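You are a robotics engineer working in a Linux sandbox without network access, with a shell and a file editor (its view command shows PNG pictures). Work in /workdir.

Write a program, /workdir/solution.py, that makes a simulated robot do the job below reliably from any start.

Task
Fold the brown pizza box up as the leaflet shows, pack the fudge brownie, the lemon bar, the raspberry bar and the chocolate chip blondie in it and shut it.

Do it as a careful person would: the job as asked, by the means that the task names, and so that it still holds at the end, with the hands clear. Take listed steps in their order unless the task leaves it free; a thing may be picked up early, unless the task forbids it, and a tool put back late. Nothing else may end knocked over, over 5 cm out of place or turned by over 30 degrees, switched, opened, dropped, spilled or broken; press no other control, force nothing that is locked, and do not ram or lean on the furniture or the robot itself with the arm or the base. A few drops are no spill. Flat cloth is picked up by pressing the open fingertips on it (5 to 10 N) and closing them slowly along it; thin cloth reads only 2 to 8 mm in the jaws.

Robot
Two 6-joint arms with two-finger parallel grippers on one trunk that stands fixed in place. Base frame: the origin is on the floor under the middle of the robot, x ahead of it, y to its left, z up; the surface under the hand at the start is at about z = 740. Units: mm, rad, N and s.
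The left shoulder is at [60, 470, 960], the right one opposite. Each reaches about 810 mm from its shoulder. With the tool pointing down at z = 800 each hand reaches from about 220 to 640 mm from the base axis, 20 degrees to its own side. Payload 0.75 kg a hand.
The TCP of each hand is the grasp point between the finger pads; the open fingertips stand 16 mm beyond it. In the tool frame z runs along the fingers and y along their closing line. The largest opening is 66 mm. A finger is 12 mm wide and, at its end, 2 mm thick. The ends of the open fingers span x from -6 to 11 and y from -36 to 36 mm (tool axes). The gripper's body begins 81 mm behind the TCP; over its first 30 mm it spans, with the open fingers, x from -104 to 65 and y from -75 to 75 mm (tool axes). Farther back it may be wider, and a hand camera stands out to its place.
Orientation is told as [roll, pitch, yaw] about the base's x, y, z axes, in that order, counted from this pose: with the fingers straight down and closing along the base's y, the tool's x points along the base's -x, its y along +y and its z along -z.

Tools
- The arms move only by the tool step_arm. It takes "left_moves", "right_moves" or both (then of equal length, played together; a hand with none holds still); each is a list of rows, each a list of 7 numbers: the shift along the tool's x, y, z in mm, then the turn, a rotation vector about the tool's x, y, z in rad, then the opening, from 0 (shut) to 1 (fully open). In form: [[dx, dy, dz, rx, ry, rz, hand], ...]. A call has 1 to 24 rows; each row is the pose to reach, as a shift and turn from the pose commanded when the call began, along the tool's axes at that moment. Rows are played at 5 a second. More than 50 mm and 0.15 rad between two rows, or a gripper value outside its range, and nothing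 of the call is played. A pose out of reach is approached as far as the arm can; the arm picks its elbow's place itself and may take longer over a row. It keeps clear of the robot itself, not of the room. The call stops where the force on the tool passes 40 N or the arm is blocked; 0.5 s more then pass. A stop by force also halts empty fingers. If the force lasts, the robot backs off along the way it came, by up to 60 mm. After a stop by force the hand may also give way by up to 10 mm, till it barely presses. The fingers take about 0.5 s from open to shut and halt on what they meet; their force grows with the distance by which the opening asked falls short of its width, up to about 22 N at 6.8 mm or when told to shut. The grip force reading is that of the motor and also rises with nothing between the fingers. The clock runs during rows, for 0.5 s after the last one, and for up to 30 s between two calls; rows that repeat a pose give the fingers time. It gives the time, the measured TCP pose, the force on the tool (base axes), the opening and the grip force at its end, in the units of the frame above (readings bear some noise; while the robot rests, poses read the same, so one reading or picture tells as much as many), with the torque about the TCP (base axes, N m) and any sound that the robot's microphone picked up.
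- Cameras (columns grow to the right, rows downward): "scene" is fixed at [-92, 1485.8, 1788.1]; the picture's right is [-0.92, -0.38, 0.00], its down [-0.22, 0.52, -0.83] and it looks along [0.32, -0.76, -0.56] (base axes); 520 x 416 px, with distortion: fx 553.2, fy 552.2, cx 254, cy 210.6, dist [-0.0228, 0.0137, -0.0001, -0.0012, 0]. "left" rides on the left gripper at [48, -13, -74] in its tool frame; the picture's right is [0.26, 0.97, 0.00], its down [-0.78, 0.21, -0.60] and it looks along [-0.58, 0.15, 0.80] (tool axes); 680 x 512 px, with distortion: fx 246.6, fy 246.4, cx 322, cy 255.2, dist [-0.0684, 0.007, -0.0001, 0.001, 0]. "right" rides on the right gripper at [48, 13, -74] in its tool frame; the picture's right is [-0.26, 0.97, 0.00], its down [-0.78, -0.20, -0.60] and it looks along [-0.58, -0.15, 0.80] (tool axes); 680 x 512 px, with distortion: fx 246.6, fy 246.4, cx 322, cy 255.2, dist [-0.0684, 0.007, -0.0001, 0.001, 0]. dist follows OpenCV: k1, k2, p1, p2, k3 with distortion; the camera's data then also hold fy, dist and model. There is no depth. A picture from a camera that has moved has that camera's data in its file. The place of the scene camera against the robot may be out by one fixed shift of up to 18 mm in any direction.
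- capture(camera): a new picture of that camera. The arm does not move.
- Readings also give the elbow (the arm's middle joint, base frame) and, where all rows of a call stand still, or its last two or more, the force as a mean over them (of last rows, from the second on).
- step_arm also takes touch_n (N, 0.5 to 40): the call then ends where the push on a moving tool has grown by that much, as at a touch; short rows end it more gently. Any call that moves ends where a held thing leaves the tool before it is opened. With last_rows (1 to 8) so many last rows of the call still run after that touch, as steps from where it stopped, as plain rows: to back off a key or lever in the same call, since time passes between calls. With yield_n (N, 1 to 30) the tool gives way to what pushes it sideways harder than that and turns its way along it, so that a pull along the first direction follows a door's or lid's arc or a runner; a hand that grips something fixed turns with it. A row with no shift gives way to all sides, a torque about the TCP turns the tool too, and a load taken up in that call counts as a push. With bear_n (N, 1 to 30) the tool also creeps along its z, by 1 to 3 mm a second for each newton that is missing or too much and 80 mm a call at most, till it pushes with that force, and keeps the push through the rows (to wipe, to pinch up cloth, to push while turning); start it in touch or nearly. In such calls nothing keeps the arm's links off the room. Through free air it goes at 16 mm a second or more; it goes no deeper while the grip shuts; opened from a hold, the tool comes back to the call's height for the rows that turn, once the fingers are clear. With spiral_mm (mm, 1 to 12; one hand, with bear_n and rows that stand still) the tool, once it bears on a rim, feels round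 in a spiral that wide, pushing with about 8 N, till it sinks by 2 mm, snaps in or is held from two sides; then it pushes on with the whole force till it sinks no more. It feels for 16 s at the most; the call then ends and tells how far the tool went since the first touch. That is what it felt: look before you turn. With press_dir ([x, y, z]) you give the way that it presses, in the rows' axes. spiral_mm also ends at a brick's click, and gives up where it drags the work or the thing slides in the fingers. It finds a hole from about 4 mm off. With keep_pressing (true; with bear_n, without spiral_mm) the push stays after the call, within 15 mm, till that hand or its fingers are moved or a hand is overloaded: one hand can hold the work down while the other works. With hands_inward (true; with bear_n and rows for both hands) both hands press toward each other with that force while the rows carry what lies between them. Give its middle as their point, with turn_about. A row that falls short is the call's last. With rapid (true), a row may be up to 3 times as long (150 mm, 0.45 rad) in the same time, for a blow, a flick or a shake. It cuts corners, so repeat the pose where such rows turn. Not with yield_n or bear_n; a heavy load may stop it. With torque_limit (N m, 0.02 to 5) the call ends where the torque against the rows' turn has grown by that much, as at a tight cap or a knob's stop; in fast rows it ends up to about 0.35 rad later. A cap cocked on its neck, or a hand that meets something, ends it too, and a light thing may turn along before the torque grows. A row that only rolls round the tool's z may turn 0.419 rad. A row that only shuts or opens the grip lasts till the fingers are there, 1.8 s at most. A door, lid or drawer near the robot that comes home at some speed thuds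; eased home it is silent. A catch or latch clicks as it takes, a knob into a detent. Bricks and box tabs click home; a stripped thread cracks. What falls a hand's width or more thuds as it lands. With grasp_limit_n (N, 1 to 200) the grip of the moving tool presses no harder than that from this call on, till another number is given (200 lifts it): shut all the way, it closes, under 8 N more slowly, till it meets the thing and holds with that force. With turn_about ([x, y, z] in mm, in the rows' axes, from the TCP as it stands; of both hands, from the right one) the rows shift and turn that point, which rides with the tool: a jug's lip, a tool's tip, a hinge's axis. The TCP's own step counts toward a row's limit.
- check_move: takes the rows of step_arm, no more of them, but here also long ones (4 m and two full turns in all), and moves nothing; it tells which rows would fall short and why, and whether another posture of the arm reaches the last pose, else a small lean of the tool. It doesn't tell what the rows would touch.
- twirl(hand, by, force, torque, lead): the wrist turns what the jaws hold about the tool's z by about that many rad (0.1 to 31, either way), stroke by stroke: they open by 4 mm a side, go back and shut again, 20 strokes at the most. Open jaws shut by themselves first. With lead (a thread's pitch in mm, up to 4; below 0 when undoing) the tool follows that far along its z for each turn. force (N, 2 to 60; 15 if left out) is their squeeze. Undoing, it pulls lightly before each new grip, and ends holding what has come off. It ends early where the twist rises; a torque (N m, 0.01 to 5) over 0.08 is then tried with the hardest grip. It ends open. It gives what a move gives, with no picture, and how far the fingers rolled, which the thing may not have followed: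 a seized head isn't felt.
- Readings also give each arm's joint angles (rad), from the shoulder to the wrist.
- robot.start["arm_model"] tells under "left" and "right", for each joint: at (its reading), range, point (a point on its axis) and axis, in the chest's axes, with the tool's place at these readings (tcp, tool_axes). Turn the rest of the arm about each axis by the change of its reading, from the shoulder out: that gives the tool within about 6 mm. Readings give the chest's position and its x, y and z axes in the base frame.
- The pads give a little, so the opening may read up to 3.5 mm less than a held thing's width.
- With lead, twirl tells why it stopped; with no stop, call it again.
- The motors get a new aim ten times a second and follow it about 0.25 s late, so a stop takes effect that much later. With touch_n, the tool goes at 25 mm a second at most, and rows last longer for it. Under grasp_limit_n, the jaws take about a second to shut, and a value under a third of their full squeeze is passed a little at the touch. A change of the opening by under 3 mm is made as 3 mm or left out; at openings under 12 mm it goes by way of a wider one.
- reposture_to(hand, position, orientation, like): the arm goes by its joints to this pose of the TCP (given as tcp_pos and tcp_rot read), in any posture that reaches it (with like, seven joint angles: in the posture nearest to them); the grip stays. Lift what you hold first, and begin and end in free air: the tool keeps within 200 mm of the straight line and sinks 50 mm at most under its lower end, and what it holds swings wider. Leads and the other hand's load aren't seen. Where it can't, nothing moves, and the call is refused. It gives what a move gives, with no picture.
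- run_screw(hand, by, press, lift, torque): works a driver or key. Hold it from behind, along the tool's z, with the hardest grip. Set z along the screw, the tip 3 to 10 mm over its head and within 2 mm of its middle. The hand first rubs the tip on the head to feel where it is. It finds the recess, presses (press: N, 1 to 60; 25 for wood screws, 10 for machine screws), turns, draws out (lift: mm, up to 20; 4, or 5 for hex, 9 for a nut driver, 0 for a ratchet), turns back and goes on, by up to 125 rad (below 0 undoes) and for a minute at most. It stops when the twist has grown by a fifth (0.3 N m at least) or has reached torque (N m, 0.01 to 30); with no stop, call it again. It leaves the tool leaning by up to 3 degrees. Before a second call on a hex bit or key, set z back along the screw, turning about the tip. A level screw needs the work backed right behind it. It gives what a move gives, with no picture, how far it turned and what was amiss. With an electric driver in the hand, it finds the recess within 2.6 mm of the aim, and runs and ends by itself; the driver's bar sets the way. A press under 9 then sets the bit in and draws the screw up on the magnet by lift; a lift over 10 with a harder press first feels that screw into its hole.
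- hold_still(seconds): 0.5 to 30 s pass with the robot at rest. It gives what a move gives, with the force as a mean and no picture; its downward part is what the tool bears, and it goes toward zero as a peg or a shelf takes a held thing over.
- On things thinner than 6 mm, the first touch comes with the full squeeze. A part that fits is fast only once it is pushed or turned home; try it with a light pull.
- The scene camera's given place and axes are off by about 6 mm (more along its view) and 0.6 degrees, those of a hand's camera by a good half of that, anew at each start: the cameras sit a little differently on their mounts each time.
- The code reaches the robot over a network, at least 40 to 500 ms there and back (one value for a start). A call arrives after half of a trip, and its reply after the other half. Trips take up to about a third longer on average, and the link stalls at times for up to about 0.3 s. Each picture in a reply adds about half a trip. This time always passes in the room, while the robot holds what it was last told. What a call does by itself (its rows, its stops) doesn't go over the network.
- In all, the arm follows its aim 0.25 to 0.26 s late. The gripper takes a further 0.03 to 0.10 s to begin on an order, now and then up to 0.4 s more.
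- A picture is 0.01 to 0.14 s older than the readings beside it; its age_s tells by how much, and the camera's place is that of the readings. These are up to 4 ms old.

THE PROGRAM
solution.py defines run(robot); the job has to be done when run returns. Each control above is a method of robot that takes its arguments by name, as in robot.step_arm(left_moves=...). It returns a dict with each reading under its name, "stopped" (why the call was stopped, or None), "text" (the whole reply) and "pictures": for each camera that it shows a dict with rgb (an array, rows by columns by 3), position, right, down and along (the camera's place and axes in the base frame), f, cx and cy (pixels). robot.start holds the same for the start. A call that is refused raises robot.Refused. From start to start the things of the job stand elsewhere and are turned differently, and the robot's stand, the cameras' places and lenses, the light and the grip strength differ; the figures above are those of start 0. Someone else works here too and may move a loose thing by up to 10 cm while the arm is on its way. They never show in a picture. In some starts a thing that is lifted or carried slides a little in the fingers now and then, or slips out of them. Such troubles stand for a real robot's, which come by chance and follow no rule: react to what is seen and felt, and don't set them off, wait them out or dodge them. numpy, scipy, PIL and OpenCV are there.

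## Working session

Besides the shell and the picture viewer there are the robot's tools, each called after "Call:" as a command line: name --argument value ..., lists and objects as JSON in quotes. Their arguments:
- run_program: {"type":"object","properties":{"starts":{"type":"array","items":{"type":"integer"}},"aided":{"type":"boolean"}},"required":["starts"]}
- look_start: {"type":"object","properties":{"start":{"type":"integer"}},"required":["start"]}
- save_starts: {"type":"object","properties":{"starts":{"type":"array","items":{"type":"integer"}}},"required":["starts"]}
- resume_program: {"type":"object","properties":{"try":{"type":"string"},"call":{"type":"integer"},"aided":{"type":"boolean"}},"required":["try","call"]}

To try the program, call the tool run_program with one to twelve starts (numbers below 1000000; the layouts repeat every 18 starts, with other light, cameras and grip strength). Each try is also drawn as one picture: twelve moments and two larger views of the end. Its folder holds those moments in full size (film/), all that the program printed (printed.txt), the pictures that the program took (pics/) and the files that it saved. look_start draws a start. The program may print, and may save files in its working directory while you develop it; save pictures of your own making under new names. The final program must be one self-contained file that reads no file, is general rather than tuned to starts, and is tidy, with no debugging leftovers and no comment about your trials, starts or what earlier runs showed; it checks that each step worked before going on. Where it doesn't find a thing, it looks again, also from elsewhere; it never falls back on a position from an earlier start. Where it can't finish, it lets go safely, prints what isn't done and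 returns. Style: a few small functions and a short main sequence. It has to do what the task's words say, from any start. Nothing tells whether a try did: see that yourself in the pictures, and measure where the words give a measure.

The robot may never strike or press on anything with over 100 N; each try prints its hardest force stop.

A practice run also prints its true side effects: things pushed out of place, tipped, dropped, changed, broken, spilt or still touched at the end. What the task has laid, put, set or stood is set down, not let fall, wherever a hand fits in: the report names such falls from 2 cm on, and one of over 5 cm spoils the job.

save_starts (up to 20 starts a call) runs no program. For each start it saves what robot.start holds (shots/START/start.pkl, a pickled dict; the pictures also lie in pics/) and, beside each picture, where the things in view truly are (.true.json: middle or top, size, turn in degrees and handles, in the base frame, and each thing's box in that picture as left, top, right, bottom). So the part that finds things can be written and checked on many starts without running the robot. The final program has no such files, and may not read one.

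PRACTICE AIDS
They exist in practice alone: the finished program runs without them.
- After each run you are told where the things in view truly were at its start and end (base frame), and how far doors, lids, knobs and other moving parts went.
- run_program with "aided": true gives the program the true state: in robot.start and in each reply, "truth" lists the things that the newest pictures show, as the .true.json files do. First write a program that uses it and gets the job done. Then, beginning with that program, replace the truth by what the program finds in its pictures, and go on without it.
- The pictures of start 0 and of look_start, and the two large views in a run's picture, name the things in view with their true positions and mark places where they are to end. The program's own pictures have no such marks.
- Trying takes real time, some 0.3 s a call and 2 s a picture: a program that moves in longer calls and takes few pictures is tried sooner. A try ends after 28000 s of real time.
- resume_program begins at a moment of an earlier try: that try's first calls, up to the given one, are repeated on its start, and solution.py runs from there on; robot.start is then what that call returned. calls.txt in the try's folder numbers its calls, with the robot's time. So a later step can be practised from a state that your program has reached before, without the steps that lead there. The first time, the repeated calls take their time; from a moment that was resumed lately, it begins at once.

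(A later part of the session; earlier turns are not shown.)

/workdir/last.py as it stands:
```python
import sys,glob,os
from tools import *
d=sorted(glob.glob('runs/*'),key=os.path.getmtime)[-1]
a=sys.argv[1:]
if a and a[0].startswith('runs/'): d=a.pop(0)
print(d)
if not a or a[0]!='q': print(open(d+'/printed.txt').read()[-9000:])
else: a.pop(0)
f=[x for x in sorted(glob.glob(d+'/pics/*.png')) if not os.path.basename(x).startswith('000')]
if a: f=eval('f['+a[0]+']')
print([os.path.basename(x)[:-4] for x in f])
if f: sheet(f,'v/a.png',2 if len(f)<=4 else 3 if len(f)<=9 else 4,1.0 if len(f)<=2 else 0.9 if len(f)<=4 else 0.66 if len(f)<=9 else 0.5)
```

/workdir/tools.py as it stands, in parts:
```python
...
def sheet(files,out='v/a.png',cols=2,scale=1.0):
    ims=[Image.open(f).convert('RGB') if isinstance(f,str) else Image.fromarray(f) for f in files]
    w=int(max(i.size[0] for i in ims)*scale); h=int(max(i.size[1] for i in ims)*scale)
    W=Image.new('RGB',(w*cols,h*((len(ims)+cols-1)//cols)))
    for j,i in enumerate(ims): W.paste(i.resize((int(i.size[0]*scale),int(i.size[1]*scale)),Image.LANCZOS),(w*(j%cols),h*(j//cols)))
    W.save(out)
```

Call:
run_program --starts '[4]' --aided true

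```text
start 4: the program ran to its end; ended at 232 s after 162 calls; force stops 0; side effects: none; picture: runs/080_start4/film.png
truly, at the start (base frame, mm): brown pizza box middle [355.0, 160.0, 741.0], turned -21.0 degrees; fudge brownie middle [498.0, -179.0, 754.0], turned 107.0 degrees; brown pizza box inside top [356.0, 162.0, 743.0], turned -21.0 degrees; lemon bar middle [480.0, -106.0, 754.0], turned 105.0 degrees; raspberry bar middle [391.0, -205.0, 754.0], turned 103.0 degrees; chocolate chip blondie middle [373.0, -132.0, 754.0], turned 101.0 degrees; brown pizza box left side middle [245.0, 202.0, 741.0], turned to 0.0 degrees (shut 90.0, open 0.0); brown pizza box front wall middle [312.0, 45.0, 741.0], turned to -0.0 degrees (shut 90.0, open 0.0); small baking sheet middle [435.0, -156.0, 746.0], turned 104.0 degrees; brown pizza box wall top middle [301.0, 17.0, 741.0], turned to -0.0 degrees (shut 90.0, open 0.0); brown pizza box left front ear middle [202.0, 87.0, 741.0], turned to -0.0 degrees (shut 90.0, open 0.0); brown pizza box right side middle [466.0, 118.0, 741.0], turned to 0.0 degrees (shut 90.0, open 0.0); brown pizza box back wall middle [399.0, 275.0, 741.0], turned to -0.0 degrees (shut 90.0, open 0.0); brown pizza box inner wall middle [291.0, -11.0, 741.0], turned to -0.0 degrees (shut 90.0, open 0.0); brown pizza box right front ear middle [422.0, 4.0, 741.0], turned to -0.0 degrees (shut 90.0, open 0.0); brown pizza box left back ear middle [289.0, 317.0, 741.0], turned to 0.0 degrees (shut 90.0, open 0.0)
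truly, at the end (base frame, mm): brown pizza box middle [355.0, 160.0, 741.0], turned -21.0 degrees; fudge brownie middle [498.0, -179.0, 754.0], turned 107.0 degrees; brown pizza box inside top [356.0, 162.0, 743.0], turned -21.0 degrees; lemon bar middle [480.0, -106.0, 754.0], turned 105.0 degrees; raspberry bar middle [391.0, -205.0, 754.0], turned 103.0 degrees; chocolate chip blondie middle [373.0, -132.0, 754.0], turned 101.0 degrees; small baking sheet middle [435.0, -156.0, 746.0], turned 104.0 degrees; brown pizza box right front ear middle [422.0, 4.0, 741.0], turned to -0.0 degrees (shut 90.0, open 0.0); brown pizza box left lid wing middle [341.0, 427.0, 741.0], turned to 0.0 degrees (shut 90.0, open 0.0); bottle collar middle [450.0, -395.0, 752.0], turned -90.0 degrees; box leaflet middle [724.0, 48.0, 873.0], turned -88.0 degrees; brown pizza box inner wall middle [291.0, -11.0, 741.0], turned to -0.0 degrees (shut 90.0, open 0.0); brown pizza box wall top middle [301.0, 17.0, 741.0], turned to -0.0 degrees (shut 90.0, open 0.0); baby shoe middle [316.0, 630.0, 761.0], turned -96.0 degrees; brown pizza box lid middle [441.0, 386.0, 741.0], turned to 0.0 degrees (shut 90.0, open 0.0); brown pizza box lid flap middle [481.0, 492.0, 741.0], turned to 0.0 degrees (shut 90.0, open 0.0)
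truly, parts that move: brown pizza box left side turns from 90 (shut) to 0 (open) degrees: 0 at the start, 0 to 0 on the way, 0 at the end; brown pizza box front wall turns from 90 (shut) to 0 (open) degrees: -0 at the start, -0 to -0 on the way, -0 at the end; brown pizza box wall top turns from 90 (shut) to 0 (open) degrees: -0 at the start, -0 to -0 on the way, -0 at the end; brown pizza box left front ear turns from 90 (shut) to 0 (open) degrees: -0 at the start, -0 to -0 on the way, -0 at the end; brown pizza box right side turns from 90 (shut) to 0 (open) degrees: 0 at the start, 0 to 0 on the way, 0 at the end; brown pizza box back wall turns from 90 (shut) to 0 (open) degrees: -0 at the start, -0 to -0 on the way, -0 at the end; brown pizza box inner wall turns from 90 (shut) to 0 (open) degrees: -0 at the start, -0 to -0 on the way, -0 at the end; brown pizza box right front ear turns from 90 (shut) to 0 (open) degrees: -0 at the start, -0 to -0 on the way, -0 at the end
  box [355.0, 160.0, 741.0] -21.0 tilt 0 {}
travel [-0.0, -0.29, 1.81, -0.0, 1.62, -0.0] [-0.4  0.7 -4.5]
left 20 617
right 20 186
```

Call:
run_program --starts '[0,1,9,11,16]' --aided true

```text
start 0: the program ran to its end; ended at 214 s after 162 calls; force stops 0; side effects: none; picture: runs/081_start0/film.png
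truly, at the start (base frame, mm): brown pizza box middle [458.0, 199.0, 741.0], turned 17.0 degrees; fudge brownie middle [595.0, -283.0, 754.0], turned 74.0 degrees; brown pizza box inside top [457.0, 201.0, 743.0], turned 17.0 degrees; lemon bar middle [619.0, -213.0, 754.0], turned 72.0 degrees; raspberry bar middle [491.0, -247.0, 754.0], turned 70.0 degrees; chocolate chip blondie middle [515.0, -177.0, 754.0], turned 68.0 degrees; brown pizza box left front ear middle [380.0, 48.0, 741.0], turned to -0.0 degrees (shut 90.0, open 0.0); brown pizza box left side middle [345.0, 165.0, 741.0], turned to 0.0 degrees (shut 90.0, open 0.0); brown pizza box front wall middle [493.0, 81.0, 741.0], turned to -0.0 degrees (shut 90.0, open 0.0); brown pizza box left back ear middle [309.0, 282.0, 741.0], turned to 0.0 degrees (shut 90.0, open 0.0); brown pizza box wall top middle [502.0, 52.0, 741.0], turned to -0.0 degrees (shut 90.0, open 0.0); brown pizza box inner wall middle [510.0, 24.0, 741.0], turned to -0.0 degrees (shut 90.0, open 0.0); air vent middle [360.0, -395.0, 751.0], turned -90.0 degrees; bottle collar middle [450.0, -395.0, 752.0], turned -90.0 degrees; small baking sheet middle [555.0, -230.0, 746.0], turned 71.0 degrees; brown pizza box back wall middle [422.0, 317.0, 741.0], turned to -0.0 degrees (shut 90.0, open 0.0)
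truly, at the end (base frame, mm): brown pizza box middle [458.0, 199.0, 741.0], turned 17.0 degrees; fudge brownie middle [595.0, -283.0, 754.0], turned 74.0 degrees; brown pizza box inside top [457.0, 201.0, 743.0], turned 17.0 degrees; lemon bar middle [619.0, -213.0, 754.0], turned 72.0 degrees; raspberry bar middle [491.0, -247.0, 754.0], turned 70.0 degrees; chocolate chip blondie middle [515.0, -177.0, 754.0], turned 68.0 degrees; brown pizza box lid middle [388.0, 430.0, 741.0], turned to 0.0 degrees (shut 90.0, open 0.0); brown pizza box lid flap middle [355.0, 539.0, 741.0], turned to 0.0 degrees (shut 90.0, open 0.0); brown pizza box left lid wing middle [284.0, 402.0, 741.0], turned to 0.0 degrees (shut 90.0, open 0.0); baby shoe middle [316.0, 630.0, 761.0], turned -96.0 degrees; brown pizza box left front ear middle [380.0, 48.0, 741.0], turned to -0.0 degrees (shut 90.0, open 0.0); brown pizza box right lid wing middle [491.0, 465.0, 741.0], turned to 0.0 degrees (shut 90.0, open 0.0); brown pizza box back wall middle [422.0, 317.0, 741.0], turned to -0.0 degrees (shut 90.0, open 0.0); brown pizza box left back ear middle [309.0, 282.0, 741.0], turned to 0.0 degrees (shut 90.0, open 0.0); air vent middle [360.0, -395.0, 751.0], turned -90.0 degrees; baby shoe middle [316.0, 720.0, 761.0], turned -84.0 degrees
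truly, parts that move: brown pizza box left front ear turns from 90 (shut) to 0 (open) degrees: -0 at the start, -0 to -0 on the way, -0 at the end; brown pizza box left side turns from 90 (shut) to 0 (open) degrees: 0 at the start, 0 to 0 on the way, 0 at the end; brown pizza box front wall turns from 90 (shut) to 0 (open) degrees: -0 at the start, -0 to -0 on the way, -0 at the end; brown pizza box left back ear turns from 90 (shut) to 0 (open) degrees: 0 at the start, 0 to 0 on the way, 0 at the end; brown pizza box wall top turns from 90 (shut) to 0 (open) degrees: -0 at the start, -0 to -0 on the way, -0 at the end; brown pizza box inner wall turns from 90 (shut) to 0 (open) degrees: -0 at the start, -0 to -0 on the way, -0 at the end; brown pizza box back wall turns from 90 (shut) to 0 (open) degrees: -0 at the start, -0 to -0 on the way, -0 at the end; brown pizza box left lid wing turns from 90 (shut) to 0 (open) degrees: 0 at the start, 0 to 0 on the way, 0 at the end
  box [458.0, 199.0, 741.0] 17.0 tilt 0 {}
travel [-0.0, -0.29, 1.81, -0.0, 1.62, -0.0] [ 0.9 -0.5 -5.3]
left 20 975
right 20 148

start 1: the program ran to its end; ended at 242 s after 162 calls; force stops 0; side effects: none; picture: runs/081_start1/film.png
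truly, at the start (base frame, mm): brown pizza box middle [425.0, 276.0, 741.0], turned -5.0 degrees; fudge brownie middle [373.0, -20.0, 754.0], turned -100.0 degrees; brown pizza box inside top [425.0, 277.0, 743.0], turned -5.0 degrees; lemon bar middle [356.0, -93.0, 754.0], turned -102.0 degrees; raspberry bar middle [480.0, -45.0, 754.0], turned -104.0 degrees; chocolate chip blondie middle [463.0, -118.0, 754.0], turned -106.0 degrees; small baking sheet middle [418.0, -69.0, 746.0], turned -103.0 degrees; brown pizza box inner wall middle [408.0, 94.0, 741.0], turned to -0.0 degrees (shut 90.0, open 0.0); brown pizza box left front ear middle [296.0, 165.0, 741.0], turned to -0.0 degrees (shut 90.0, open 0.0); brown pizza box wall top middle [410.0, 123.0, 741.0], turned to -0.0 degrees (shut 90.0, open 0.0); brown pizza box front wall middle [413.0, 153.0, 741.0], turned to -0.0 degrees (shut 90.0, open 0.0); brown pizza box left side middle [307.0, 287.0, 741.0], turned to 0.0 degrees (shut 90.0, open 0.0); air vent middle [360.0, -295.0, 751.0], turned -90.0 degrees; brown pizza box right front ear middle [531.0, 142.0, 741.0], turned to -0.0 degrees (shut 90.0, open 0.0); bottle collar middle [450.0, -295.0, 752.0], turned -90.0 degrees; brown pizza box left back ear middle [319.0, 409.0, 741.0], turned to 0.0 degrees (shut 90.0, open 0.0)
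truly, at the end (base frame, mm): brown pizza box middle [425.0, 276.0, 741.0], turned -5.0 degrees; fudge brownie middle [373.0, -20.0, 754.0], turned -100.0 degrees; brown pizza box inside top [425.0, 277.0, 743.0], turned -5.0 degrees; lemon bar middle [356.0, -93.0, 754.0], turned -102.0 degrees; raspberry bar middle [480.0, -45.0, 754.0], turned -104.0 degrees; chocolate chip blondie middle [463.0, -118.0, 754.0], turned -106.0 degrees; brown pizza box left front ear middle [296.0, 165.0, 741.0], turned to -0.0 degrees (shut 90.0, open 0.0); brown pizza box inner wall middle [408.0, 94.0, 741.0], turned to -0.0 degrees (shut 90.0, open 0.0); brown pizza box wall top middle [410.0, 123.0, 741.0], turned to -0.0 degrees (shut 90.0, open 0.0); brown pizza box front wall middle [413.0, 153.0, 741.0], turned to -0.0 degrees (shut 90.0, open 0.0); brown pizza box left side middle [307.0, 287.0, 741.0], turned to 0.0 degrees (shut 90.0, open 0.0); small baking sheet middle [418.0, -69.0, 746.0], turned -103.0 degrees; brown pizza box right front ear middle [531.0, 142.0, 741.0], turned to -0.0 degrees (shut 90.0, open 0.0); brown pizza box left lid wing middle [340.0, 529.0, 741.0], turned to 0.0 degrees (shut 90.0, open 0.0); brown pizza box left back ear middle [319.0, 409.0, 741.0], turned to 0.0 degrees (shut 90.0, open 0.0); brown pizza box right side middle [542.0, 264.0, 741.0], turned to 0.0 degrees (shut 90.0, open 0.0)
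truly, parts that move: brown pizza box inner wall turns from 90 (shut) to 0 (open) degrees: -0 at the start, -0 to -0 on the way, -0 at the end; brown pizza box left front ear turns from 90 (shut) to 0 (open) degrees: -0 at the start, -0 to -0 on the way, -0 at the end; brown pizza box wall top turns from 90 (shut) to 0 (open) degrees: -0 at the start, -0 to -0 on the way, -0 at the end; brown pizza box front wall turns from 90 (shut) to 0 (open) degrees: -0 at the start, -0 to -0 on the way, -0 at the end; brown pizza box left side turns from 90 (shut) to 0 (open) degrees: 0 at the start, 0 to 0 on the way, 0 at the end; brown pizza box right front ear turns from 90 (shut) to 0 (open) degrees: -0 at the start, -0 to -0 on the way, -0 at the end; brown pizza box left back ear turns from 90 (shut) to 0 (open) degrees: 0 at the start, 0 to 0 on the way, 0 at the end; brown pizza box right side turns from 90 (shut) to 0 (open) degrees: 0 at the start, 0 to 0 on the way, 0 at the end
  box [425.0, 276.0, 741.0] -5.0 tilt 0 {}
travel [0.0, -0.29, 1.81, -0.0, 1.62, -0.0] [ 0.7 -0.7 -4.8]
left 20 982
right 20 239

start 9: the program ran to its end; ended at 213 s after 162 calls; force stops 0; side effects: none; picture: runs/081_start9/film.png
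truly, at the start (base frame, mm): brown pizza box middle [458.0, 213.0, 741.0], turned 10.0 degrees; fudge brownie middle [429.0, -55.0, 754.0], turned -85.0 degrees; brown pizza box inside top [458.0, 215.0, 743.0], turned 10.0 degrees; lemon bar middle [432.0, -130.0, 754.0], turned -87.0 degrees; raspberry bar middle [539.0, -51.0, 754.0], turned -89.0 degrees; chocolate chip blondie middle [542.0, -126.0, 754.0], turned -91.0 degrees; air vent middle [410.0, -295.0, 751.0], turned -90.0 degrees; small baking sheet middle [485.0, -90.0, 746.0], turned -88.0 degrees; brown pizza box left side middle [342.0, 193.0, 741.0], turned to 0.0 degrees (shut 90.0, open 0.0); bottle collar middle [500.0, -295.0, 752.0], turned -90.0 degrees; brown pizza box left front ear middle [362.0, 73.0, 741.0], turned to -0.0 degrees (shut 90.0, open 0.0); handle ring middle [325.0, -350.0, 757.0], turned -90.0 degrees; bottle nipple middle [400.0, -380.0, 758.0], turned -90.0 degrees; training bottle middle [485.0, -390.0, 789.0], turned -90.0 degrees; brown pizza box front wall middle [478.0, 91.0, 741.0], turned to -0.0 degrees (shut 90.0, open 0.0); brown pizza box left back ear middle [321.0, 314.0, 741.0], turned to 0.0 degrees (shut 90.0, open 0.0)
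truly, at the end (base frame, mm): brown pizza box middle [458.0, 213.0, 741.0], turned 10.0 degrees; fudge brownie middle [429.0, -55.0, 754.0], turned -85.0 degrees; brown pizza box inside top [458.0, 215.0, 743.0], turned 10.0 degrees; lemon bar middle [432.0, -130.0, 754.0], turned -87.0 degrees; raspberry bar middle [539.0, -51.0, 754.0], turned -89.0 degrees; chocolate chip blondie middle [542.0, -126.0, 754.0], turned -91.0 degrees; small baking sheet middle [485.0, -90.0, 746.0], turned -88.0 degrees; brown pizza box inner wall middle [488.0, 33.0, 741.0], turned to -0.0 degrees (shut 90.0, open 0.0); brown pizza box wall top middle [483.0, 62.0, 741.0], turned to -0.0 degrees (shut 90.0, open 0.0); brown pizza box left front ear middle [362.0, 73.0, 741.0], turned to -0.0 degrees (shut 90.0, open 0.0); brown pizza box front wall middle [478.0, 91.0, 741.0], turned to -0.0 degrees (shut 90.0, open 0.0); air vent middle [410.0, -295.0, 751.0], turned -90.0 degrees; bottle collar middle [500.0, -295.0, 752.0], turned -90.0 degrees; brown pizza box right front ear middle [595.0, 112.0, 741.0], turned to -0.0 degrees (shut 90.0, open 0.0); brown pizza box left side middle [342.0, 193.0, 741.0], turned to 0.0 degrees (shut 90.0, open 0.0); brown pizza box left lid wing middle [311.0, 437.0, 741.0], turned to 0.0 degrees (shut 90.0, open 0.0)
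truly, parts that move: brown pizza box left side turns from 90 (shut) to 0 (open) degrees: 0 at the start, 0 to 0 on the way, 0 at the end; brown pizza box left front ear turns from 90 (shut) to 0 (open) degrees: -0 at the start, -0 to -0 on the way, -0 at the end; brown pizza box front wall turns from 90 (shut) to 0 (open) degrees: -0 at the start, -0 to -0 on the way, -0 at the end; brown pizza box left back ear turns from 90 (shut) to 0 (open) degrees: 0 at the start, 0 to 0 on the way, 0 at the end; brown pizza box wall top turns from 90 (shut) to 0 (open) degrees: -0 at the start, -0 to -0 on the way, -0 at the end; brown pizza box inner wall turns from 90 (shut) to 0 (open) degrees: -0 at the start, -0 to -0 on the way, -0 at the end; brown pizza box left lid wing turns from 90 (shut) to 0 (open) degrees: 0 at the start, 0 to 0 on the way, 0 at the end; brown pizza box lid turns from 90 (shut) to 0 (open) degrees: 0 at the start, 0 to 0 on the way, 0 at the end
  box [458.0, 213.0, 741.0] 10.0 tilt 0 {}
travel [0.0, -0.29, 1.81, 0.0, 1.62, -0.0] [ 0.5 -0.6 -4.4]
left 20 550
right 20 168

start 11: the program ran to its end; ended at 217 s after 161 calls; force stops 0; side effects: none; picture: runs/081_start11/film.png
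truly, at the start (base frame, mm): brown pizza box middle [395.0, 150.0, 741.0], turned -17.0 degrees; fudge brownie middle [446.0, -160.0, 754.0], turned -78.0 degrees; brown pizza box inside top [395.0, 152.0, 743.0], turned -17.0 degrees; lemon bar middle [458.0, -234.0, 754.0], turned -80.0 degrees; raspberry bar middle [555.0, -143.0, 754.0], turned -82.0 degrees; chocolate chip blondie middle [567.0, -217.0, 754.0], turned -84.0 degrees; brown pizza box left front ear middle [246.0, 67.0, 741.0], turned to -0.0 degrees (shut 90.0, open 0.0); brown pizza box left side middle [281.0, 184.0, 741.0], turned to 0.0 degrees (shut 90.0, open 0.0); brown pizza box front wall middle [359.0, 32.0, 741.0], turned to -0.0 degrees (shut 90.0, open 0.0); brown pizza box wall top middle [350.0, 3.0, 741.0], turned to -0.0 degrees (shut 90.0, open 0.0); brown pizza box inner wall middle [342.0, -25.0, 741.0], turned to -0.0 degrees (shut 90.0, open 0.0); small baking sheet middle [507.0, -188.0, 746.0], turned -81.0 degrees; brown pizza box left back ear middle [317.0, 301.0, 741.0], turned to 0.0 degrees (shut 90.0, open 0.0); brown pizza box right front ear middle [472.0, -1.0, 741.0], turned to -0.0 degrees (shut 90.0, open 0.0); brown pizza box right side middle [508.0, 116.0, 741.0], turned to 0.0 degrees (shut 90.0, open 0.0); brown pizza box back wall middle [430.0, 268.0, 741.0], turned to -0.0 degrees (shut 90.0, open 0.0)
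truly, at the end (base frame, mm): brown pizza box middle [395.0, 150.0, 741.0], turned -17.0 degrees; fudge brownie middle [446.0, -160.0, 754.0], turned -78.0 degrees; brown pizza box inside top [395.0, 152.0, 743.0], turned -17.0 degrees; lemon bar middle [458.0, -234.0, 754.0], turned -80.0 degrees; raspberry bar middle [555.0, -143.0, 754.0], turned -82.0 degrees; brown pizza box left front ear middle [246.0, 67.0, 741.0], turned to -0.0 degrees (shut 90.0, open 0.0); brown pizza box wall top middle [350.0, 3.0, 741.0], turned to -0.0 degrees (shut 90.0, open 0.0); brown pizza box front wall middle [359.0, 32.0, 741.0], turned to -0.0 degrees (shut 90.0, open 0.0); brown pizza box inner wall middle [342.0, -25.0, 741.0], turned to -0.0 degrees (shut 90.0, open 0.0); brown pizza box left side middle [281.0, 184.0, 741.0], turned to 0.0 degrees (shut 90.0, open 0.0); brown pizza box right front ear middle [472.0, -1.0, 741.0], turned to -0.0 degrees (shut 90.0, open 0.0); brown pizza box left back ear middle [317.0, 301.0, 741.0], turned to 0.0 degrees (shut 90.0, open 0.0); brown pizza box right side middle [508.0, 116.0, 741.0], turned to 0.0 degrees (shut 90.0, open 0.0); brown pizza box back wall middle [430.0, 268.0, 741.0], turned to -0.0 degrees (shut 90.0, open 0.0); brown pizza box left lid wing middle [362.0, 416.0, 741.0], turned to 0.0 degrees (shut 90.0, open 0.0); baby shoe middle [366.0, 630.0, 761.0], turned -96.0 degrees
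truly, parts that move: brown pizza box left front ear turns from 90 (shut) to 0 (open) degrees: -0 at the start, -0 to -0 on the way, -0 at the end; brown pizza box left side turns from 90 (shut) to 0 (open) degrees: 0 at the start, 0 to 0 on the way, 0 at the end; brown pizza box front wall turns from 90 (shut) to 0 (open) degrees: -0 at the start, -0 to -0 on the way, -0 at the end; brown pizza box wall top turns from 90 (shut) to 0 (open) degrees: -0 at the start, -0 to -0 on the way, -0 at the end; brown pizza box inner wall turns from 90 (shut) to 0 (open) degrees: -0 at the start, -0 to -0 on the way, -0 at the end; brown pizza box left back ear turns from 90 (shut) to 0 (open) degrees: 0 at the start, 0 to 0 on the way, 0 at the end; brown pizza box right front ear turns from 90 (shut) to 0 (open) degrees: -0 at the start, -0 to -0 on the way, -0 at the end; brown pizza box right side turns from 90 (shut) to 0 (open) degrees: 0 at the start, 0 to 0 on the way, 0 at the end
  box [395.0, 150.0, 741.0] -17.0 tilt 0 {}
travel [-0.0, -0.29, 1.81, 0.0, 1.62, -0.0] [ 0.1 -0.4 -4.4]
left 20 531
right 20 101

start 16: the program ran to its end; ended at 197 s after 160 calls; force stops 0; side effects: none; picture: runs/081_start16/film.png
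truly, at the start (base frame, mm): brown pizza box middle [399.0, 158.0, 741.0], turned 25.0 degrees; fudge brownie middle [376.0, -182.0, 754.0], turned -81.0 degrees; brown pizza box inside top [399.0, 160.0, 743.0], turned 25.0 degrees; lemon bar middle [383.0, -257.0, 754.0], turned -83.0 degrees; raspberry bar middle [485.0, -172.0, 754.0], turned -85.0 degrees; chocolate chip blondie middle [493.0, -246.0, 754.0], turned -87.0 degrees; brown pizza box left side middle [292.0, 108.0, 741.0], turned to 0.0 degrees (shut 90.0, open 0.0); brown pizza box left front ear middle [344.0, -3.0, 741.0], turned to -0.0 degrees (shut 90.0, open 0.0); brown pizza box front wall middle [451.0, 46.0, 741.0], turned to -0.0 degrees (shut 90.0, open 0.0); brown pizza box wall top middle [464.0, 19.0, 741.0], turned to -0.0 degrees (shut 90.0, open 0.0); brown pizza box left back ear middle [241.0, 220.0, 741.0], turned to 0.0 degrees (shut 90.0, open 0.0); brown pizza box inner wall middle [476.0, -8.0, 741.0], turned to -0.0 degrees (shut 90.0, open 0.0); brown pizza box back wall middle [348.0, 270.0, 741.0], turned to -0.0 degrees (shut 90.0, open 0.0); brown pizza box right side middle [507.0, 208.0, 741.0], turned to 0.0 degrees (shut 90.0, open 0.0); brown pizza box right front ear middle [558.0, 96.0, 741.0], turned to -0.0 degrees (shut 90.0, open 0.0); small baking sheet middle [434.0, -214.0, 746.0], turned -84.0 degrees
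truly, at the end (base frame, mm): brown pizza box middle [399.0, 158.0, 741.0], turned 25.0 degrees; fudge brownie middle [376.0, -182.0, 754.0], turned -81.0 degrees; brown pizza box inside top [399.0, 160.0, 743.0], turned 25.0 degrees; lemon bar middle [383.0, -257.0, 754.0], turned -83.0 degrees; raspberry bar middle [485.0, -172.0, 754.0], turned -85.0 degrees; chocolate chip blondie middle [493.0, -246.0, 754.0], turned -87.0 degrees; brown pizza box left front ear middle [344.0, -3.0, 741.0], turned to -0.0 degrees (shut 90.0, open 0.0); brown pizza box left side middle [292.0, 108.0, 741.0], turned to 0.0 degrees (shut 90.0, open 0.0); small baking sheet middle [434.0, -214.0, 746.0], turned -84.0 degrees; baby shoe middle [316.0, 580.0, 761.0], turned -96.0 degrees; brown pizza box right lid wing middle [395.0, 426.0, 741.0], turned to 0.0 degrees (shut 90.0, open 0.0); brown pizza box lid flap middle [250.0, 480.0, 741.0], turned to 0.0 degrees (shut 90.0, open 0.0); brown pizza box lid middle [298.0, 377.0, 741.0], turned to 0.0 degrees (shut 90.0, open 0.0); brown pizza box wall top middle [464.0, 19.0, 741.0], turned to -0.0 degrees (shut 90.0, open 0.0); brown pizza box inner wall middle [476.0, -8.0, 741.0], turned to -0.0 degrees (shut 90.0, open 0.0); brown pizza box front wall middle [451.0, 46.0, 741.0], turned to -0.0 degrees (shut 90.0, open 0.0)
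truly, parts that move: brown pizza box left side turns from 90 (shut) to 0 (open) degrees: 0 at the start, 0 to 0 on the way, 0 at the end; brown pizza box left front ear turns from 90 (shut) to 0 (open) degrees: -0 at the start, -0 to -0 on the way, -0 at the end; brown pizza box front wall turns from 90 (shut) to 0 (open) degrees: -0 at the start, -0 to -0 on the way, -0 at the end; brown pizza box wall top turns from 90 (shut) to 0 (open) degrees: -0 at the start, -0 to -0 on the way, -0 at the end; brown pizza box left back ear turns from 90 (shut) to 0 (open) degrees: 0 at the start, 0 to 0 on the way, 0 at the end; brown pizza box inner wall turns from 90 (shut) to 0 (open) degrees: -0 at the start, -0 to -0 on the way, -0 at the end; brown pizza box back wall turns from 90 (shut) to 0 (open) degrees: -0 at the start, -0 to -0 on the way, -0 at the end; brown pizza box right side turns from 90 (shut) to 0 (open) degrees: 0 at the start, 0 to 0 on the way, 0 at the end
  box [399.0, 158.0, 741.0] 25.0 tilt 0 {}
travel [-0.0, -0.29, 1.81, 0.0, 1.62, -0.0] [-0.2  0.4 -4.9]
left 20 656
right 20 259
```

```bash
cd /workdir && python last.py runs/080_start4 q "[::3][:12]" 2>&1 | tail -1; python - <<'EOF'
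from tools import *
import glob
f=[x for x in sorted(glob.glob('runs/080_start4/pics/*.png')) if '/000' not in x]
sheet(f[::5][:8]+[f[-1]],'v/a.png',3,0.66)
EOF
```

```text
SyntaxError: invalid syntax
```

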